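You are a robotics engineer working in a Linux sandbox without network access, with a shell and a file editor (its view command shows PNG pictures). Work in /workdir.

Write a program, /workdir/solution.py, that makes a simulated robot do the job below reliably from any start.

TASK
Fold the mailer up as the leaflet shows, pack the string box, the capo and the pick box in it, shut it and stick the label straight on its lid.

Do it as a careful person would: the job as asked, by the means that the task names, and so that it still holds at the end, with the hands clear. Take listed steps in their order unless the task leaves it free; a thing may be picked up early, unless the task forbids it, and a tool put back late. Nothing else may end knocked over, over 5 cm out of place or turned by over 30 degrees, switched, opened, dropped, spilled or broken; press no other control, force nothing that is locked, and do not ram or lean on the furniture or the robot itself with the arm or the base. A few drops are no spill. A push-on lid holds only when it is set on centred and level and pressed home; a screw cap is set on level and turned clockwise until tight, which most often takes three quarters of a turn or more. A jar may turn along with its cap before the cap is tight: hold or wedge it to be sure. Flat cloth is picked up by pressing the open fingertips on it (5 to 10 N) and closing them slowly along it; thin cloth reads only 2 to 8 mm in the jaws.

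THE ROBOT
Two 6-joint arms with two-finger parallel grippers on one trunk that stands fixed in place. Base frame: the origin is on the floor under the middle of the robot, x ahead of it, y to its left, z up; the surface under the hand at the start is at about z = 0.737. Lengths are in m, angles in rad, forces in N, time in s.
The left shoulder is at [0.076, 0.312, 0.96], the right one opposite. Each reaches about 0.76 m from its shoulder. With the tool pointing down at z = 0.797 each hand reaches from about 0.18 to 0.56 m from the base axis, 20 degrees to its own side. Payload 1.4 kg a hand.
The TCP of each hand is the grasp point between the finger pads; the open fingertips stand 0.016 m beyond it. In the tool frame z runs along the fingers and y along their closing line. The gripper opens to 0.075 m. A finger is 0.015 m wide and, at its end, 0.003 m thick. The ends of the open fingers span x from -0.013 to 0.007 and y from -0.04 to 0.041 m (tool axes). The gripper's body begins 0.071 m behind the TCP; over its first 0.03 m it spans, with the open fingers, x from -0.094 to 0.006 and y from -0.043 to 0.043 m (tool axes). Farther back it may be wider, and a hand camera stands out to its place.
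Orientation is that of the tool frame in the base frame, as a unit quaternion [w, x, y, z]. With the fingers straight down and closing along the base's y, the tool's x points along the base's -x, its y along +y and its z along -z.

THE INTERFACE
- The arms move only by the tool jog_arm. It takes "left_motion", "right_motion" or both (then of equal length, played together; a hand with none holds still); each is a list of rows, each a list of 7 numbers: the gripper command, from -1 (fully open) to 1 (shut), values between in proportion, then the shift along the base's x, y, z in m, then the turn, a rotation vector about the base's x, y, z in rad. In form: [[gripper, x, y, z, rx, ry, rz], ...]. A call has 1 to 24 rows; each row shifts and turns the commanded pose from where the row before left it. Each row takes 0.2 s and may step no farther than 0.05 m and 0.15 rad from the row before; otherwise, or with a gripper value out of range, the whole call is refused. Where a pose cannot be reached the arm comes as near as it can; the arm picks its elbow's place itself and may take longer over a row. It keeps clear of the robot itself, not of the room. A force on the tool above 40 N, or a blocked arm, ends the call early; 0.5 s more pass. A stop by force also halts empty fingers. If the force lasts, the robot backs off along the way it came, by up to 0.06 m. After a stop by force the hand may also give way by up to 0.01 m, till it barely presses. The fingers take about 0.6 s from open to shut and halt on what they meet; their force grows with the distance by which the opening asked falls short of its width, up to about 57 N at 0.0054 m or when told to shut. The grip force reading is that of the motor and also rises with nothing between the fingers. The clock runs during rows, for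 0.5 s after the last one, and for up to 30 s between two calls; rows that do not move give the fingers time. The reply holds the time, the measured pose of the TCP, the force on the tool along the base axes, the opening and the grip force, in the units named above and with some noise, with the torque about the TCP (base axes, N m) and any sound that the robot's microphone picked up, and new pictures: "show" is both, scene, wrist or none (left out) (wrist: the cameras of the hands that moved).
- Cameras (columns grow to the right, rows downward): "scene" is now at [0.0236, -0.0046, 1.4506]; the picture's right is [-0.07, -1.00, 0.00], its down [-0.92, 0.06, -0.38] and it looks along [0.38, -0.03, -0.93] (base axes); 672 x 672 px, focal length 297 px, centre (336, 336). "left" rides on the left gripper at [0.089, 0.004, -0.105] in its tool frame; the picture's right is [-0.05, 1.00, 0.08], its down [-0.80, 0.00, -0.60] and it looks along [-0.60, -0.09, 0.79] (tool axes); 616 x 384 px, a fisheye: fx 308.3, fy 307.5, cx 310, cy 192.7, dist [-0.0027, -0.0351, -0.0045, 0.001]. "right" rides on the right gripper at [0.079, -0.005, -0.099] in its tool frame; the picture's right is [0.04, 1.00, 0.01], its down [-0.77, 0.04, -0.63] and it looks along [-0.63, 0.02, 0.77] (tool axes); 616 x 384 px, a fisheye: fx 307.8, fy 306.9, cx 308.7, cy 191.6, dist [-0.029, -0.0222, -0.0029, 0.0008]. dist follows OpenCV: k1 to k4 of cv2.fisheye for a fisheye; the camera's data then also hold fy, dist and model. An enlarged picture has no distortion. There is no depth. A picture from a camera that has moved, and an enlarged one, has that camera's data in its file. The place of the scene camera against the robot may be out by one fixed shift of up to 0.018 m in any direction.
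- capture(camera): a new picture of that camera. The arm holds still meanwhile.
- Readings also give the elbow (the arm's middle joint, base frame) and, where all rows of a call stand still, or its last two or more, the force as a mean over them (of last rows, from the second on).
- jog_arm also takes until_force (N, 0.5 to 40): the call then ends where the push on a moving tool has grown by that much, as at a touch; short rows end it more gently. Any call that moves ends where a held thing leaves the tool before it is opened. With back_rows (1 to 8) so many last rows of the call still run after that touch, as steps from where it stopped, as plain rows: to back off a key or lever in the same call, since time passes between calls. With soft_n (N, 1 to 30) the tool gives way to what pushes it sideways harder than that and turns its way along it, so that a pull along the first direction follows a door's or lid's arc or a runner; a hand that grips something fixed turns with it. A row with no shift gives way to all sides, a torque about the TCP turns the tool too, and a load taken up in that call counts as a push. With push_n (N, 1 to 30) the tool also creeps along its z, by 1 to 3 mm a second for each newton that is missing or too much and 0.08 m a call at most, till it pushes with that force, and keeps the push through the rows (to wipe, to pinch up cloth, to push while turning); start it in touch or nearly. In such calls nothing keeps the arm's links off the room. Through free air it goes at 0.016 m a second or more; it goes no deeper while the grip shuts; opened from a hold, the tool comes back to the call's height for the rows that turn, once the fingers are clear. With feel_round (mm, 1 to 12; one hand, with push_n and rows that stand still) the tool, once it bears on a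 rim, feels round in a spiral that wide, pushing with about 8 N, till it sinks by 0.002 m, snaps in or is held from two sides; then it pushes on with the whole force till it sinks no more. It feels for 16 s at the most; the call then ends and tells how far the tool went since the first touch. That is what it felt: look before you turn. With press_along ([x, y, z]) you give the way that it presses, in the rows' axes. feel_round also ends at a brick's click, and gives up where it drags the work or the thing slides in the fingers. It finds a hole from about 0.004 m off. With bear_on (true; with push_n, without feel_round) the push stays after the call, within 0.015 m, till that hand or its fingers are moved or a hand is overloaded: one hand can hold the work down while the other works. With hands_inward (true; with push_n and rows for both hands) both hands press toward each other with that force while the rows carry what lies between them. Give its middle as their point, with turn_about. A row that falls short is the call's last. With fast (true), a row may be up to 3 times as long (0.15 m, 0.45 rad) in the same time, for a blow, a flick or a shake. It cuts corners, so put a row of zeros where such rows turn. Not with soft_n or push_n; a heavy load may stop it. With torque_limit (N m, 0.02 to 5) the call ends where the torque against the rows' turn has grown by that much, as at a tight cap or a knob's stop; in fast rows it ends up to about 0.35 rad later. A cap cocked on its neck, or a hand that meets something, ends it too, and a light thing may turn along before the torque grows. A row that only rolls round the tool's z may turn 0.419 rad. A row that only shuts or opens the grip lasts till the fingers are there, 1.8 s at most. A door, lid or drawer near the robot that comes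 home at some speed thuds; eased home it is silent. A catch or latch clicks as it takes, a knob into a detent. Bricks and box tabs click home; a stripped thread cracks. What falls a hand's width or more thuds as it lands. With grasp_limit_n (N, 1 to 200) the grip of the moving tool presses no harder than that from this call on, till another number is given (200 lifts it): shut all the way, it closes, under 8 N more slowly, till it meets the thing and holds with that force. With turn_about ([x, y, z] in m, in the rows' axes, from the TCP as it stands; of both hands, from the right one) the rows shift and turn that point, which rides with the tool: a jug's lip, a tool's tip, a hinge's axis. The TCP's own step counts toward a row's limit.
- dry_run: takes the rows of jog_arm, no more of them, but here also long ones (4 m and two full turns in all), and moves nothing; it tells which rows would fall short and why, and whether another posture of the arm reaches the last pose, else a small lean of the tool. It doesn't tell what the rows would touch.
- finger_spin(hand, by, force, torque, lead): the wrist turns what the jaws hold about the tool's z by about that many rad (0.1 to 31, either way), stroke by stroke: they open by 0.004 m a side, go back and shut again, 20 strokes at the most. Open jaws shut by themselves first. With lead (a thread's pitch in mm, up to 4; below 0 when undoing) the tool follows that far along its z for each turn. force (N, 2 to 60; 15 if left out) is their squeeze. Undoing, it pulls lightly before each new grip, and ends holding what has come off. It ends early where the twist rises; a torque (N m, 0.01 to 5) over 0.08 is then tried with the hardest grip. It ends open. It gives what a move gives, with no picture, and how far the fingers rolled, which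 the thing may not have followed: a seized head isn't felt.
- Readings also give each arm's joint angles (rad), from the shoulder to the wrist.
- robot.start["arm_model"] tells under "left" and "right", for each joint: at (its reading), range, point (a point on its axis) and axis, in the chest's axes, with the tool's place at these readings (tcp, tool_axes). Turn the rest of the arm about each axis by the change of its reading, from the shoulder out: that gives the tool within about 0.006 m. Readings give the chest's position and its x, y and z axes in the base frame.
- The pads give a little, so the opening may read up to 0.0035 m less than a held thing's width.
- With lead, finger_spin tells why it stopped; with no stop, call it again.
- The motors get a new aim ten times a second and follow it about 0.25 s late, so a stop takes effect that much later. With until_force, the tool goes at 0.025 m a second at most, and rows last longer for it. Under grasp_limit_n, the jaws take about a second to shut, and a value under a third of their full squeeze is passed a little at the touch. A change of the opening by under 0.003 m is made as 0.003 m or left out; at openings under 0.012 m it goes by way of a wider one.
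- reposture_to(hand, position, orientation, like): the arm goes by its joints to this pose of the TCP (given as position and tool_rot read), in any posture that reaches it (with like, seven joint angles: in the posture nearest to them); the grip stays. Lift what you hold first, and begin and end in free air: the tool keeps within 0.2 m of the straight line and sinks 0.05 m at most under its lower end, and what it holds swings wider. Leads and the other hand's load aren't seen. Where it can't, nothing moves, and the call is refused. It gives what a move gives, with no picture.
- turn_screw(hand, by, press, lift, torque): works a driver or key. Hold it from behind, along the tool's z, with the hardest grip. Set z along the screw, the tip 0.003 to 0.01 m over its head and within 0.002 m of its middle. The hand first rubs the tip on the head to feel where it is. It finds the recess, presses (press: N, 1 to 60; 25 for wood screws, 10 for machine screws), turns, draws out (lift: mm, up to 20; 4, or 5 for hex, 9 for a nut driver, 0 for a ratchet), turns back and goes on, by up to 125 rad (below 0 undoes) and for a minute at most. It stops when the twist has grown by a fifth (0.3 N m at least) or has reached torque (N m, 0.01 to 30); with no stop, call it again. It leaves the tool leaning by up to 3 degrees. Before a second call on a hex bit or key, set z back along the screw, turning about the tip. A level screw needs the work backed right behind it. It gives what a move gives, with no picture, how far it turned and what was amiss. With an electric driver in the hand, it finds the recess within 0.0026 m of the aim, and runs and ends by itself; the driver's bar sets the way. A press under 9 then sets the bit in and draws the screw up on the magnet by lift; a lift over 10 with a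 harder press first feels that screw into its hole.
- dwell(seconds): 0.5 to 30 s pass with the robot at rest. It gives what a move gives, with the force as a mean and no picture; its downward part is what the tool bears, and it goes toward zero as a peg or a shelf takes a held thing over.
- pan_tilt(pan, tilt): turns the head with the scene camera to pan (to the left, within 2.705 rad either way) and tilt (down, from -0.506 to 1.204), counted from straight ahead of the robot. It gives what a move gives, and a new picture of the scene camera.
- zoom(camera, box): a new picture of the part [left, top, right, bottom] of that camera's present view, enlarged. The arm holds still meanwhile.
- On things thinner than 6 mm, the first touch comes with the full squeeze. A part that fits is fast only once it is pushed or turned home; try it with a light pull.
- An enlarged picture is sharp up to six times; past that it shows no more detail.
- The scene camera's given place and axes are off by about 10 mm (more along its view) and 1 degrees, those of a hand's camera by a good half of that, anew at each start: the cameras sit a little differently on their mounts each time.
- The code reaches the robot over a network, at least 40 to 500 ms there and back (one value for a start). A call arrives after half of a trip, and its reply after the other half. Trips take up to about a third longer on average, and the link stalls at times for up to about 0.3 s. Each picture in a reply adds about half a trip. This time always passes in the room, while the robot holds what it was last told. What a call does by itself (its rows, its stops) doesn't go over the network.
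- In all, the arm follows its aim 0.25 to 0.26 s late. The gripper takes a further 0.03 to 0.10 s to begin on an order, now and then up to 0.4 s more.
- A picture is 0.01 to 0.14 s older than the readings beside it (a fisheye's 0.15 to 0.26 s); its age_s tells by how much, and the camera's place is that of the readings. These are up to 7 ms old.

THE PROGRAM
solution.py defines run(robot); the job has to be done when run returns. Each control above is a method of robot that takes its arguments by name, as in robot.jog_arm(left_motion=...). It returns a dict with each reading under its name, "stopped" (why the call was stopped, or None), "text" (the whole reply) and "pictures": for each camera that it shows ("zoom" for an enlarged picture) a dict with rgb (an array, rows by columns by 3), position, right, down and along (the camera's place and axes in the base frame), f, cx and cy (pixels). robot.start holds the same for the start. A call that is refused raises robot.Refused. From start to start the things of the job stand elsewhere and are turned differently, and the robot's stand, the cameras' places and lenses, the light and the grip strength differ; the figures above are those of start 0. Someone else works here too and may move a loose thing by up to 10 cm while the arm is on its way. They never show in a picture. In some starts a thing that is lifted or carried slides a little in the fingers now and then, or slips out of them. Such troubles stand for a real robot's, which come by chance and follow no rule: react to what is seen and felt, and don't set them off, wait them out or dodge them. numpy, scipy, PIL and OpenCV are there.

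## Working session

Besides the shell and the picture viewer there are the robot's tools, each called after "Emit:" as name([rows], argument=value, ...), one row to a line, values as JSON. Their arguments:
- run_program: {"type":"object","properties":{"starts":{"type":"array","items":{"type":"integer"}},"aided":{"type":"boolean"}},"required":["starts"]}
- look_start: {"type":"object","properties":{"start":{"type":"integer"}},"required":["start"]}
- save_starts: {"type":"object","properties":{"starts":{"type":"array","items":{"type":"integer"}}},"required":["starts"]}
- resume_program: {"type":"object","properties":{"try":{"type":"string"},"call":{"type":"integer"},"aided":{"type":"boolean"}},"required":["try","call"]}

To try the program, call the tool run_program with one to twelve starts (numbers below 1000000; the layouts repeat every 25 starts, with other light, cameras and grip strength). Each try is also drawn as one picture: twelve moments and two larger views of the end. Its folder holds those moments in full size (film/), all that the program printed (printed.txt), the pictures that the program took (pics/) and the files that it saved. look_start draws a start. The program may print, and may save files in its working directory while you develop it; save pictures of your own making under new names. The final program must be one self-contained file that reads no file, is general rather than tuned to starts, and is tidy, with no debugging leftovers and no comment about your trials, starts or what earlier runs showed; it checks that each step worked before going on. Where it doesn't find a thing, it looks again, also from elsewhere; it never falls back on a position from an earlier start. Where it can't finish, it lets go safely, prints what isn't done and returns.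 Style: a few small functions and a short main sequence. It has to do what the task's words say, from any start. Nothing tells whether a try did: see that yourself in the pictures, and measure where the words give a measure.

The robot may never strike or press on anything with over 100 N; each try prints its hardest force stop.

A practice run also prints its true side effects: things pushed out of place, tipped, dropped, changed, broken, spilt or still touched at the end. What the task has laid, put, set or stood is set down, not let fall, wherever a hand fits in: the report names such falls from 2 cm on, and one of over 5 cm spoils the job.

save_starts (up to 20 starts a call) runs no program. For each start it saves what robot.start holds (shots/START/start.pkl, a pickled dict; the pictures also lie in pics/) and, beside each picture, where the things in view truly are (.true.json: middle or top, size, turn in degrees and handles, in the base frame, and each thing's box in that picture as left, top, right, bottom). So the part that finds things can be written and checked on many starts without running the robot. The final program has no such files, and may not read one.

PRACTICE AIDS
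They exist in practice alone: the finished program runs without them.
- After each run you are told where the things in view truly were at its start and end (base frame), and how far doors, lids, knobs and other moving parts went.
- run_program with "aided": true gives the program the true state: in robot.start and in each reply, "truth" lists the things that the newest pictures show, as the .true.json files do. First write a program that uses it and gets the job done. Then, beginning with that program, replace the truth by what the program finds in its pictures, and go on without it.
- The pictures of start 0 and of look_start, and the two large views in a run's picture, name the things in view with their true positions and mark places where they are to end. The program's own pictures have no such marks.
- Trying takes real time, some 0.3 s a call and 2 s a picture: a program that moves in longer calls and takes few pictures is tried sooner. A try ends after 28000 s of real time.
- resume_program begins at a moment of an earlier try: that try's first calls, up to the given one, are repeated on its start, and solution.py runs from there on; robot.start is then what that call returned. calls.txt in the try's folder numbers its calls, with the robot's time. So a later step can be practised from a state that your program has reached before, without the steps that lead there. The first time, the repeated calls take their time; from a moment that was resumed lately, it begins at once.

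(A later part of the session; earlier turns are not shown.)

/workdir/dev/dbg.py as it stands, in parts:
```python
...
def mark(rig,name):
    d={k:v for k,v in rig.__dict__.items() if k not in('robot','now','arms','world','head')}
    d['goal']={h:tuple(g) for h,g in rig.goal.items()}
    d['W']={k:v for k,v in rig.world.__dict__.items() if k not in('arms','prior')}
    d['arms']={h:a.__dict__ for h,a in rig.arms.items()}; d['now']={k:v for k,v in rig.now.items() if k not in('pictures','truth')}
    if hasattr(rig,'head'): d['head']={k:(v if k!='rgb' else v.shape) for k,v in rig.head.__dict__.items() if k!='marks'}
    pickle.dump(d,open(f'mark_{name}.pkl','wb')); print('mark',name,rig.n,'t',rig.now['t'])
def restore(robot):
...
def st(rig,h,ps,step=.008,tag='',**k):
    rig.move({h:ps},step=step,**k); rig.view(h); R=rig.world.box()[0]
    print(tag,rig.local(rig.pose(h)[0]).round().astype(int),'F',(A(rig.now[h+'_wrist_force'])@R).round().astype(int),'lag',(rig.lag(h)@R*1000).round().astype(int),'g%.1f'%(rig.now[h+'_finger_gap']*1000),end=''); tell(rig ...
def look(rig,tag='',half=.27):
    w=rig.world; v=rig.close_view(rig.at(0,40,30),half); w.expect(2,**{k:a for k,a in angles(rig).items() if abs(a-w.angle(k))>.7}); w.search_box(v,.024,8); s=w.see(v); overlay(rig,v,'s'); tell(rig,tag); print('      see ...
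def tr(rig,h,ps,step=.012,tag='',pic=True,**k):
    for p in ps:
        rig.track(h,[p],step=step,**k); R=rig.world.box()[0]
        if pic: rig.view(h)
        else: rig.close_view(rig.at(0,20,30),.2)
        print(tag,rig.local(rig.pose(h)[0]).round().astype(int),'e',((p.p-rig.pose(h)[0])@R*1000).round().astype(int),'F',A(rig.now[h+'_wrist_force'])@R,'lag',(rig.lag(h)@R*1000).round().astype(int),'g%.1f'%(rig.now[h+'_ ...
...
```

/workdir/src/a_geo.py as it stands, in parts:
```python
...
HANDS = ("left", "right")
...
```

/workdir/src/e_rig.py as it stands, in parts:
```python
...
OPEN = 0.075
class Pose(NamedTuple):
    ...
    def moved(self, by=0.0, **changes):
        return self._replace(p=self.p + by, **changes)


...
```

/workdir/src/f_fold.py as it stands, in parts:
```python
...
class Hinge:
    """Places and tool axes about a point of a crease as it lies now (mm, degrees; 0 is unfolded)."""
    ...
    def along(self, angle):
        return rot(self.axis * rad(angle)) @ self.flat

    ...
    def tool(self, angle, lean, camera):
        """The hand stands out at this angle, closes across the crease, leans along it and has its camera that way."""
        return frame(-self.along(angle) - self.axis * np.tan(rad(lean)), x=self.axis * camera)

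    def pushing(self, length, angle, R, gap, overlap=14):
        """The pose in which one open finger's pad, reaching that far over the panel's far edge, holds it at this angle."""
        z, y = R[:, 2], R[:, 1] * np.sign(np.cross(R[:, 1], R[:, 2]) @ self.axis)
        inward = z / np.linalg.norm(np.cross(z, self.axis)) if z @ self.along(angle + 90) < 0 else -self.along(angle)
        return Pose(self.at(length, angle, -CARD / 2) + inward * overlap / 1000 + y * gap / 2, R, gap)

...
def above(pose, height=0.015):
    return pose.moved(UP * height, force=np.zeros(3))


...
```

```bash
cd /workdir && cat > dev/x14.py <<'E'
def run(robot):
    rig=restore(robot); w=rig.world; L,R=HANDS
    out=Hinge(rig,'outerL',0)
    tr(rig,L,[out.pushing(56,a,out.tool(d,0,-1),OPEN,14).moved(force=3.5*out.along(a+90)) for a,d in((35,52),(55,46),(72,40),(84,38),(92,38))],.01)
    mark(rig,'raised')
    for d,g,o in((38,.036,14),(55,.036,14),(70,.036,16),(82,.036,20),(90,.036,28),(90,.032,36),(90,.026,40),(90,.02,40),(90,.012,40),(90,.0,40)):
        st(rig,L,[out.pushing(56,90,out.tool(d,0,-1),max(g,.0094),o).moved(gap=g,force=2*out.along(180))],.008,(d,g),wait=1); print(rig.now.get('sound',''),end='')
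        if d==82: rig.trim[L]*=0
    st(rig,L,[rig.goal[L].moved(gap=.03)],wait=3); st(rig,L,[above(rig.goal[L],.07)],.02); look(rig); mark(rig,'rolled')
E
./mo x14 045 under
```

```text
resume 045_start13 call 200
mock calls 35 t 17.900000000000002
```

Emit:
resume_program(try="045_start13", call=200, aided=true)

```text
start 13: the program ran to its end; ended at 321 s after 35 calls; force stops 0; side effects: pa mailer is still touched; picture: runs/046_start13/film.png
truly, at the start (base frame, m): mailer middle [0.399, 0.083, 0.751], turned -89.0 degrees; string box middle [0.335, 0.376, 0.764], turned -79.0 degrees; mailer inside top [0.403, 0.083, 0.753], turned -89.0 degrees; capo middle [0.419, 0.398, 0.765], turned -76.0 degrees; pick box middle [0.491, 0.401, 0.765], turned -145.0 degrees; label middle [0.572, -0.274, 0.825], turned -74.0 degrees; mailer right front ear middle [0.313, -0.04, 0.751], turned to -0.0 degrees (shut 90.0, open 0.0); mailer left inner wall middle [0.397, 0.27, 0.751], turned to 0.0 degrees (shut 90.0, open 0.0); mailer left wall top middle [0.398, 0.24, 0.751], turned to 0.0 degrees (shut 90.0, open 0.0); mailer front wall middle [0.31, 0.082, 0.751], turned to 0.0 degrees (shut 90.0, open 0.0); mailer left front ear middle [0.31, 0.204, 0.751], turned to -0.0 degrees (shut 90.0, open 0.0); mailer left outer wall middle [0.398, 0.209, 0.751], turned to 0.0 degrees (shut 90.0, open 0.0); spares tray middle [0.419, 0.398, 0.755], turned -76.0 degrees; mailer right outer wall middle [0.4, -0.043, 0.751], turned to 0.0 degrees (shut 90.0, open 0.0); mailer right wall top middle [0.401, -0.074, 0.751], turned to 0.0 degrees (shut 90.0, open 0.0); mailer right inner wall middle [0.401, -0.104, 0.751], turned to 0.0 degrees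 (shut 90.0, open 0.0)
truly, at the end (base frame, m): mailer middle [0.429, 0.036, 0.751], turned -90.0 degrees; string box middle [0.335, 0.376, 0.764], turned -79.0 degrees; mailer inside top [0.433, 0.036, 0.753], turned -90.0 degrees; capo middle [0.419, 0.398, 0.765], turned -76.0 degrees; pick box middle [0.491, 0.401, 0.765], turned -145.0 degrees; label middle [0.572, -0.274, 0.825], turned -74.0 degrees; mailer left inner wall middle [0.429, 0.14, 0.819], turned to 5.0 degrees (shut 90.0, open 0.0); mailer left wall top middle [0.429, 0.163, 0.799], turned to 78.9 degrees (shut 90.0, open 0.0); mailer left outer wall middle [0.429, 0.15, 0.774], turned to 55.4 degrees (shut 90.0, open 0.0); mailer left back ear middle [0.473, 0.138, 0.784], turned to 75.4 degrees (shut 90.0, open 0.0); mailer left front ear middle [0.374, 0.136, 0.788], turned to 78.3 degrees (shut 90.0, open 0.0); mailer front wall middle [0.351, 0.036, 0.773], turned to 54.5 degrees (shut 90.0, open 0.0); mailer right outer wall middle [0.429, -0.09, 0.751], turned to 0.1 degrees (shut 90.0, open 0.0); mailer back wall middle [0.499, 0.036, 0.777], turned to 71.7 degrees (shut 90.0, open 0.0); mailer left lid wing middle [0.526, 0.143, 0.862], turned to 0.9 degrees (shut 90.0, open 0.0); mailer right front ear middle [0.352, -0.086, 0.772], turned to 0.0 degrees (shut 90.0, open 0.0)
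truly, parts that move: mailer right front ear turns from 90 (shut) to 0 (open) degrees: -0 at the start, -0 to -0 on the way, 0 at the end; mailer left inner wall turns from 90 (shut) to 0 (open) degrees: 0 at the start, -2.4 to 17.2 on the way, 5 at the end; mailer left wall top turns from 90 (shut) to 0 (open) degrees: 0 at the start, 0 to 88.3 on the way, 78.9 at the end; mailer front wall turns from 90 (shut) to 0 (open) degrees: 0 at the start, 0 to 59.1 on the way, 54.5 at the end; mailer left front ear turns from 90 (shut) to 0 (open) degrees: -0 at the start, -0 to 129 on the way, 78.3 at the end; mailer left outer wall turns from 90 (shut) to 0 (open) degrees: 0 at the start, 0 to 98.3 on the way, 55.4 at the end; mailer right outer wall turns from 90 (shut) to 0 (open) degrees: 0 at the start, 0 to 0.1 on the way, 0.1 at the end; mailer right wall top turns from 90 (shut) to 0 (open) degrees: 0 at the start, 0 to 0 on the way, 0 at the end
 [-99  -1  50] e [-8  1 -5] F [-0.4 -0.2 -0.8] lag [4 3 9] g74.9  202  box [428  37 751] yaw -90 tilt 0 back=68 bearL=72 fearL=72 front=56 outerL=44 topL=82
 [-97  -1  58] e [0 1 3] F [-0.6  1.2 -2.4] lag [ 7  1 12] g74.9  204  box [428  36 751] yaw -90 tilt 0 outerL=51
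 [-92  -1  67] e [4 1 3] F [-1.6  0.5 -1.5] lag [10  1 11] g74.9  206   bearL=78 fearL=84 outerL=64 topL=80
 [-85   0  70] e [4 0 2] F [-2.4 -1.  -0.3] lag [12  0 10] g74.9  208   bearL=84 fearL=93 outerL=75 topL=75
 [-77   0  71] e [2 0 2] F [-4.2 -1.1  1.3] lag [12 -1  9] g74.9  210   bearL=99 fearL=102 outerL=86 topL=66
mark raised 210 t 299.2
(38, 0.036) [-83   1  70] F [-2 -2  3] lag [ 2 -1 -6] g35.8  212  box [429  36 751] yaw -90 tilt 0 back=70 bearL=109 fearL=110 outerL=94 topL=57
(55, 0.036) [-79   1  67] F [-2 -1  4] lag [ 4  0 -6] g35.8  214   
(70, 0.036) [-74   2  63] F [-3 -2  2] lag [ 3  1 -8] g35.8  216   bearL=116 fearL=117 innerL=5 outerL=97
(82, 0.036) [-74   2  63] F [-3 -3  8] lag [  5   1 -17] g35.8  218   back=73 bearL=119 fearL=120 innerL=10
(90, 0.036) [-73   2  64] F [-2 -1 11] lag [  3   0 -33] g35.8  220   fearL=122 front=57 innerL=14
(90, 0.032) [-71   2  62] F [-2  0 12] lag [ -1   0 -39] g31.7  222   bearL=122 fearL=124 innerL=15
(90, 0.026) [-68   2  60] F [-2  0 16] lag [ -7  -1 -41] g25.6  224   fearL=126 innerL=17
(90, 0.02) [-66   3  60] F [-1  0 15] lag [-12  -1 -41] g19.8  226   bearL=124 topL=59
(90, 0.012) [-66   3  60] F [ 1 -1 14] lag [-16  -2 -41] g12.5  228   back=74 fearL=128 innerL=13 topL=63
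(90, 0.0) [-66   4  59] F [ 1 -3 13] lag [-17  -3 -40] g0.0  230   bearL=127 front=59 innerL=10 topL=66
 [-53   4  62] F [ 3 -1 13] lag [-30  -4 -43] g29.4  232   bearL=126 topL=68
 [-93  -1  85] F [ 0  0 -1] lag [-2  1  3] g30.1  234   back=72 bearL=75 fearL=78 front=54 innerL=5 outerL=56 topL=79
  235   
      seen 0.72 [426.8  31.3 751.2] -91.7
mark rolled 235 t 319.8
```

```bash
cd /workdir && ls && ls src dev && wc -l src/* dev/* && cat src/a_geo.py src/b_model.py src/c_arm.py
```

```text
dev
m.py
mk.py
mo
mont.py
pics
runs
shots
solution.py
src
start0
dev:
base.py
cal1.py
cal2.py
cal3.py
cal4.py
dbg.py
e1.py
e2.py
e3.py
fr.py
lib.py
mock.py
probe.py
reach.py
rect.py
tips.py
top.py
vis.py
x1.py
x10.py
x11.py
x12.py
x13.py
x14.py
x2.py
x3.py
x4.py
x5.py
x6.py
x7.py
x8.py
x9.py

src:
a_geo.py
b_model.py
c_arm.py
d_world.py
e_rig.py
f_fold.py
g_walls.py
h_sides.py
    56 src/a_geo.py
    80 src/b_model.py
   141 src/c_arm.py
   267 src/d_world.py
   202 src/e_rig.py
   116 src/f_fold.py
    48 src/g_walls.py
    11 src/h_sides.py
    95 dev/base.py
    51 dev/cal1.py
    45 dev/cal2.py
    29 dev/cal3.py
    21 dev/cal4.py
   116 dev/dbg.py
    24 dev/e1.py
    18 dev/e2.py
    23 dev/e3.py
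    19 dev/fr.py
    10 dev/lib.py
    39 dev/mock.py
    16 dev/probe.py
    15 dev/reach.py
    15 dev/rect.py
    12 dev/tips.py
    20 dev/top.py
    60 dev/vis.py
    17 dev/x1.py
     8 dev/x10.py
    18 dev/x11.py
    15 dev/x12.py
    14 dev/x13.py
     9 dev/x14.py
    20 dev/x2.py
    20 dev/x3.py
    23 dev/x4.py
    30 dev/x5.py
    21 dev/x6.py
    21 dev/x7.py
    13 dev/x8.py
    14 dev/x9.py
  1792 total
from itertools import product
from typing import NamedTuple

import cv2
import numpy as np
from scipy.ndimage import map_coordinates
from scipy.spatial import cKDTree
from scipy.spatial.transform import Rotation

A = np.array
rad = np.radians
HANDS = ("left", "right")
UP = A([0.0, 0.0, 1.0])


class Trouble(Exception):
    """A step cannot be done or did not work."""


# ---------------------------------------------------------------- geometry

def unit(v):
    v = A(v, float)
    return v / np.linalg.norm(v, axis=-1, keepdims=True)


def short(value, wanted, scale):
    """A cost for falling short of what is wanted."""
    return (np.maximum(wanted - value, 0) / scale) ** 2


def rot(v):
    """Matrix of a rotation vector, or matrices of many."""
    v = A(v, float)
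    return cv2.Rodrigues(v)[0] if v.ndim == 1 else Rotation.from_rotvec(v.reshape(-1, 3)).as_matrix().reshape(*v.shape, 3)


def rotvec(R):
    return cv2.Rodrigues(R)[0].ravel()


def frame(z, x=None, y=None):
    """Tool axes with the fingers along z and x (or else y) as near as may be to the way given."""
    z = unit(z)
    x = np.cross(y, z) if x is None else A(x, float)
    x = unit(x - z * (x @ z))
    return np.stack([x, np.cross(z, x), z], 1)


DOWN = frame([0, 0, -1], x=[-1, 0, 0])


def leaning(toward, tilt, roll):
    """Tool axes for a hand whose body leans by tilt toward a level direction, its camera rolled away from the robot."""
    return rot(np.cross(UP, unit(toward)) * rad(tilt)) @ rot(UP * rad(roll)) @ DOWN

# ---------------------------------------------------------------- the mailer's cut pattern
# Mailer frame: origin under the middle of its floor, u to the right, v toward the lid, in mm.

CARD = 2.8


def mirrored(half):
    return half + [(-u, v) for u, v in half[::-1]]


def cut_pattern():
    """For each panel: its parent, a point of the crease between them, the crease's axis, its outline."""
    panels = {
        "floor": (None, (0, 0), (1, 0), mirrored([(98.4, -61.4), (98.4, 61.4)])),
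        "front": ("floor", (0, -61.4), (-1, 0),
                  mirrored([(0, -106.5), (7, -109.4), (10.5, -116.4), (95, -116.4), (95, -61.4)])),
        "back": ("floor", (0, 61.4), (1, 0), mirrored([(95, 61.4), (95, 116.5)])),
        "lid": ("back", (0, 116.5), (1, 0), mirrored([(87, 116.5), (87, 236)])),
        "tuck": ("lid", (0, 236), (1, 0), mirrored([(82.4, 236), (82.4, 262), (80, 273), (72, 281.3), (61, 284)])),
    }
    ear = [(95, 64), (149.5, 64), (152.2, 67), (152.2, 98.5), (128, 111.7), (95, 114.4)]
    wing = [(87, 118), (99, 122.5), (111.5, 133.5), (123.5, 151), (132.8, 170), (132.8, 212.8), (87, 228.6)]
    for k, s in (("R", 1), ("L", -1)):
        for name, parent, u0, outline in (
                ("fear", "front", 95, [(u, -v) for u, v in ear[::-1]]),
                ("bear", "back", 95, ear),
                ("outer", "floor", 98.4, [(98.4, -62), (153.4, -62), (153.4, 62), (98.4, 62)]),
                ("top", "outer" + k, 153.4, [(153.4, -58.7), (160, -58.5), (160, 58.5), (153.4, 58.7)]),
                ("inner", "top" + k, 160, [(160, -58.5), (213, -55.6), (213, 55.6), (160, 58.5)]),
                ("wing", "lid", 87, wing)):
            panels[name + k] = (parent, (s * u0, 0), (0, -s), [(s * u, v) for u, v in outline][::s])
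    return panels


PANELS = cut_pattern()
CREASES = list(PANELS)[1:]
SLOTS = [[(a * u, b * v) for u, v in ((89.6, 19), (89.6, 45), (94, 45), (94, 19))][::a * b]
         for a in (1, -1) for b in (1, -1)]


def flat(points):
    """Points of the pattern as they lie in the unfolded card's middle plane (m)."""
    return np.c_[A(points, float), np.full(len(points), CARD / 2)] / 1000


def fold(angles, R0=np.eye(3), t0=np.zeros(3)):
    """The rigid motion (R, t) of every panel for these crease angles."""
    out = {"floor": (R0, t0)}
    for name, angle in zip(CREASES, angles):
        parent, (u, v), (a, b), _ = PANELS[name]
        R, t = out[parent]
        r, c = rot([a * angle, b * angle, 0]), A([u, v, CARD / 2]) / 1000
        out[name] = (R @ r, t + R @ (c - r @ c))
    return out


def edge_samples(step=4):
    """Points along the pattern's edges: panel number, place, direction, and whether it is a crease or a slit."""
    outlines = [A(p[3], np.float32) for p in PANELS.values()]
    rows = []
    for k, poly in enumerate(outlines + [A(s, np.float32) for s in SLOTS]):
        for a, b in zip(poly, np.roll(poly, -1, 0)):
            length = np.linalg.norm(b - a)
            if length < 7:
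                continue
            d, n = (b - a) / length, max(1, int((length - 4) / step))
            for s in 2 + (length - 4) * (np.arange(n) + 0.5) / n:
                p, slot = a + d * s, k >= len(outlines)
                near = [not slot and any(cv2.pointPolygonTest(o, (float(p[0] + d[1] * w), float(p[1] - d[0] * w)), False) >= 0
                                         for o in outlines) for w in (0.3, 4)]
                rows.append((0 if slot else k, *p, *d, near[0], near[1] and not near[0]))
    rows = A(rows)
    return rows[:, 0].astype(int), flat(rows[:, 1:3]), np.c_[rows[:, 3:5], 0 * rows[:, 0]], rows[:, 5] > 0, rows[:, 6] > 0


EDGE_PANEL, EDGE_POINT, EDGE_WAY, EDGE_CREASE, EDGE_SLIT = edge_samples()
PANEL_POINTS = {name: np.r_[EDGE_POINT[EDGE_PANEL == k][::2],
                            flat(panel[3] + [(u, v) for u in range(-210, 211, 10) for v in range(-110, 290, 10)
                                             if cv2.pointPolygonTest(A(panel[3], np.float32), (u, v), False) > 0])]
                for k, (name, panel) in enumerate(PANELS.items())}
# ---------------------------------------------------------------- arms and cameras

JOINTS = [0, 1, 3, 4, 5, 6]
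TIP = A([-0.002, 0.0, 0.016])          # between the fingertips, from the TCP in tool axes
STIFFNESS = A([70, 70, 70, 11, 11, 11])    # of the joints, N m per rad
SAG = rad([0, 0.05, 0.08, 0.55, 0.5, 0])   # how far the joints give, per N m
# Balls that cover a hand: x, y, z from the fingertips and radius (mm). The first two are the fingertips.
FINGER_BALLS = [(x, s * y, z, r) for x, y, z, r in (
    (0, 1, -4, 4), (1, 3, -17, 5), (-13, 3, -18, 5), (-1, 6, -34, 8), (-17, 6, -34, 7), (-31, 6, -36, 7),
    (-5, 10, -57, 12), (-28, 10, -57, 12), (-51, 10, -59, 12)) for s in (1, -1)]
HAND_BALLS = A(FINGER_BALLS + [(x, y, -94, 22) for x in (-11, -42, -73) for y in (-27, 27)] + [
    (-42, 0, -135, 34), (-42, 0, -180, 34), (91, 0, -130, 26), (40, 0, -138, 10)]) / 1000
BALL_SPREAD = np.sign(HAND_BALLS[:, 1]) * np.r_[np.full(len(FINGER_BALLS), 0.5), np.full(10, 0.22)]
RADII = np.r_[HAND_BALLS[:, 3], np.full(11, 0.038), 0.045, 0.045]


class Arm:
    """Kinematics of one arm, for one pose or many. Its poses are those of the point between the fingertips."""

    UPRIGHT = A([0, 0, 0, 0, np.pi / 2, 0])

    def __init__(self, start, hand):
        m, chest = start["arm_model"][hand], A(start["chest position"])
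        self.at, self.range = A(m["at"])[JOINTS], A(m["range"])[JOINTS]
        self.points, self.axes = A(m["point"])[JOINTS] + chest, unit(A(m["axis"])[JOINTS])
        self.R = Rotation.from_matrix(A(m["tool_axes"]).T).as_matrix()
        self.p = A(m["tcp"]) + chest + self.R @ TIP
        self.p, self.R, self.points, self.axes = self.forward(self.UPRIGHT)
        self.at = self.UPRIGHT

    def forward(self, q):
        """Tip, tool axes, and a point and the axis of every joint."""
        turns = rot(self.axes * (q - self.at)[..., None])
        R, t, points, axes = np.eye(3) + 0 * turns[..., 0, :, :], np.zeros(3), [], []
        for j, (c, a) in enumerate(zip(self.points, self.axes)):
            points.append(R @ c + t)
            axes.append(R @ a)
            R = R @ turns[..., j, :, :]
            t = points[-1] - R @ c
        return R @ self.p + t, R @ self.R, np.stack(points, -2), np.stack(axes, -2)

    def inverse(self, p, R):
        """Joint angles for a pose, whether or not the joints can turn that far."""
        base, shoulder, elbow, pitch = self.points[:4]
        centre = A([*self.points[5, :2], self.points[4, 2]])
        x, y, z = np.moveaxis(p - R @ (self.p - centre) - base, -1, 0)
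        swing = np.arctan2(y, x)
        M = rot(-swing[..., None] * UP) @ R
        dip = np.arctan2(M[..., 0, 2], M[..., 2, 2]) % (2 * np.pi)
        upper, fore, wrist, foot = (complex(d[2], d[0]) for d in (elbow - shoulder, pitch - elbow, centre - pitch, shoulder - base))
        span = z + 1j * np.hypot(x, y) - foot - wrist * np.exp(1j * dip)
        bend = np.arccos(np.clip((np.abs(span) ** 2 - abs(upper) ** 2 - abs(fore) ** 2) / (2 * abs(upper * fore)), -1, 1))
        bend = np.where(bend > 0.15, bend - np.angle(fore / upper), 0)
        lift = np.angle(span / (upper + fore * np.exp(1j * bend)))
        turns = [swing, lift, bend, dip - lift - bend, -np.arcsin(np.clip(M[..., 1, 2], -1, 1)), np.arctan2(M[..., 1, 0], M[..., 1, 1])]
        return self.UPRIGHT + np.stack(turns, -1) * np.sign(self.axes.sum(1))

    def slack(self, q):
        """How far the joints are from the ends of their ranges."""
        return np.minimum(q - self.range[:, 0], self.range[:, 1] - q).min(-1)

    def balls(self, q, gap):
        """Centres of the balls that cover the hand and the arm."""
        p, R, points, _ = self.forward(q)
        hand = HAND_BALLS[:, :3] + np.multiply.outer(gap, BALL_SPREAD)[..., None] * [0, 1, 0]
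        links = [np.linspace(points[..., j, :], points[..., j + 1, :], n, axis=-2) for j, n in ((1, 5), (2, 7))]
        return np.concatenate([p[..., None, :] + hand @ np.swapaxes(R, -1, -2), *links, points[..., 4:5, :]], -2)

    def give(self, q, force):
        """How much farther the joints must be sent for the fingertips to press with this force."""
        p, _, points, axes = self.forward(q)
        return (np.cross(axes, p[..., None, :] - points) * force[..., None, :]).sum(-1) / STIFFNESS

    def sag(self, q):
        """How far the arm's own weight bends each joint."""
        p, R, points, axes = self.forward(q)
        centres = np.r_[(points[1:5] + points[2:6]) / 2, [p + R @ [-0.04, 0, -0.115]]]
        weights = np.outer([1.47, 0.98, 0.46, 0.4, 0.75], -9.81 * UP)
        return SAG * [axes[j] @ np.cross(centres - points[j], weights)[max(j - 1, 0):].sum(0) for j in range(6)]


def distance_apart(way, others):
    """The least distance between one arm's balls along a way and the other arm's along each of several ways."""
    use = np.r_[0, 1, 12, 13, 16:len(RADII)]
    steps = np.arange(max(len(way), others.shape[1]))
    a = way[..., use, :].astype(np.float32)[np.minimum(steps, len(way) - 1)]
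    b = others[..., use, :].astype(np.float32)[:, np.minimum(steps, others.shape[1] - 1)]
    square = (b ** 2).sum(-1)[..., None] + (a ** 2).sum(-1)[..., None, :] - b @ (2 * a.swapaxes(-1, -2))
    return (np.sqrt(np.abs(square)) - np.add.outer(RADII[use], RADII[use]).astype(np.float32)).min((1, 2, 3, 4))


class Camera:
    """A picture with its lens and its place."""

    def __init__(self, picture):
        self.rgb = picture["rgb"]
        self.p = A(picture["position"], float)
        self.R = Rotation.from_matrix(A([picture[k] for k in ("right", "down", "along")]).T).as_matrix()
        self.f = A([picture["f"], picture.get("fy", picture["f"])])
        self.centre = A([picture["cx"], picture["cy"]]) - 0.5
        self.lens = [*picture["dist"][::-1], 1] if picture.get("dist") is not None else None

    def project(self, X):
        d = (X - self.p) @ self.R
        if self.lens is None:
            return self.centre + self.f * d[..., :2] / np.maximum(d[..., 2:], 1e-3)
        r = np.linalg.norm(d[..., :2], axis=-1, keepdims=True) + 1e-12
        angle = np.minimum(np.arctan2(r, d[..., 2:]), 1.4)
        return self.centre + self.f * d[..., :2] / r * angle * np.polyval(self.lens, angle ** 2)

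    def ray(self, uv):
        xy = (A(uv, float) - self.centre) / self.f
        if self.lens is None:
            return unit(np.concatenate([xy, np.ones_like(xy[..., :1])], -1)) @ self.R.T
        angle = r = np.linalg.norm(xy, axis=-1, keepdims=True) + 1e-12
        for _ in range(8):
            angle = r / np.polyval(self.lens, angle ** 2)
        return np.concatenate([xy / r * np.sin(angle), np.cos(angle)], -1) @ self.R.T

    def on_level(self, uv, z):
        """Where the rays of these pixels meet the height z."""
        d = self.ray(uv)
        return self.p + d * (z - self.p[2]) / d[..., 2:]

    def sees(self, uv, border=4):
        inside = ((uv > border) & (uv < A(self.rgb.shape[1::-1]) - 1 - border)).all(-1)
        return inside if self.lens is None else inside & (np.linalg.norm((uv - self.centre) / self.f, axis=-1) < 0.93)


def sample(image, uv):
    return map_coordinates(image, [uv[..., 1], uv[..., 0]], order=1, mode="nearest")


def brownness(rgb):
    smooth = cv2.GaussianBlur(rgb.astype(np.float32), (0, 0), 0.7) + 8
    return np.log(smooth[..., 0] / smooth[..., 2])


def lightness(rgb):
    return np.log(cv2.GaussianBlur(rgb.astype(np.float32).mean(2), (0, 0), 0.7) + 8)
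```

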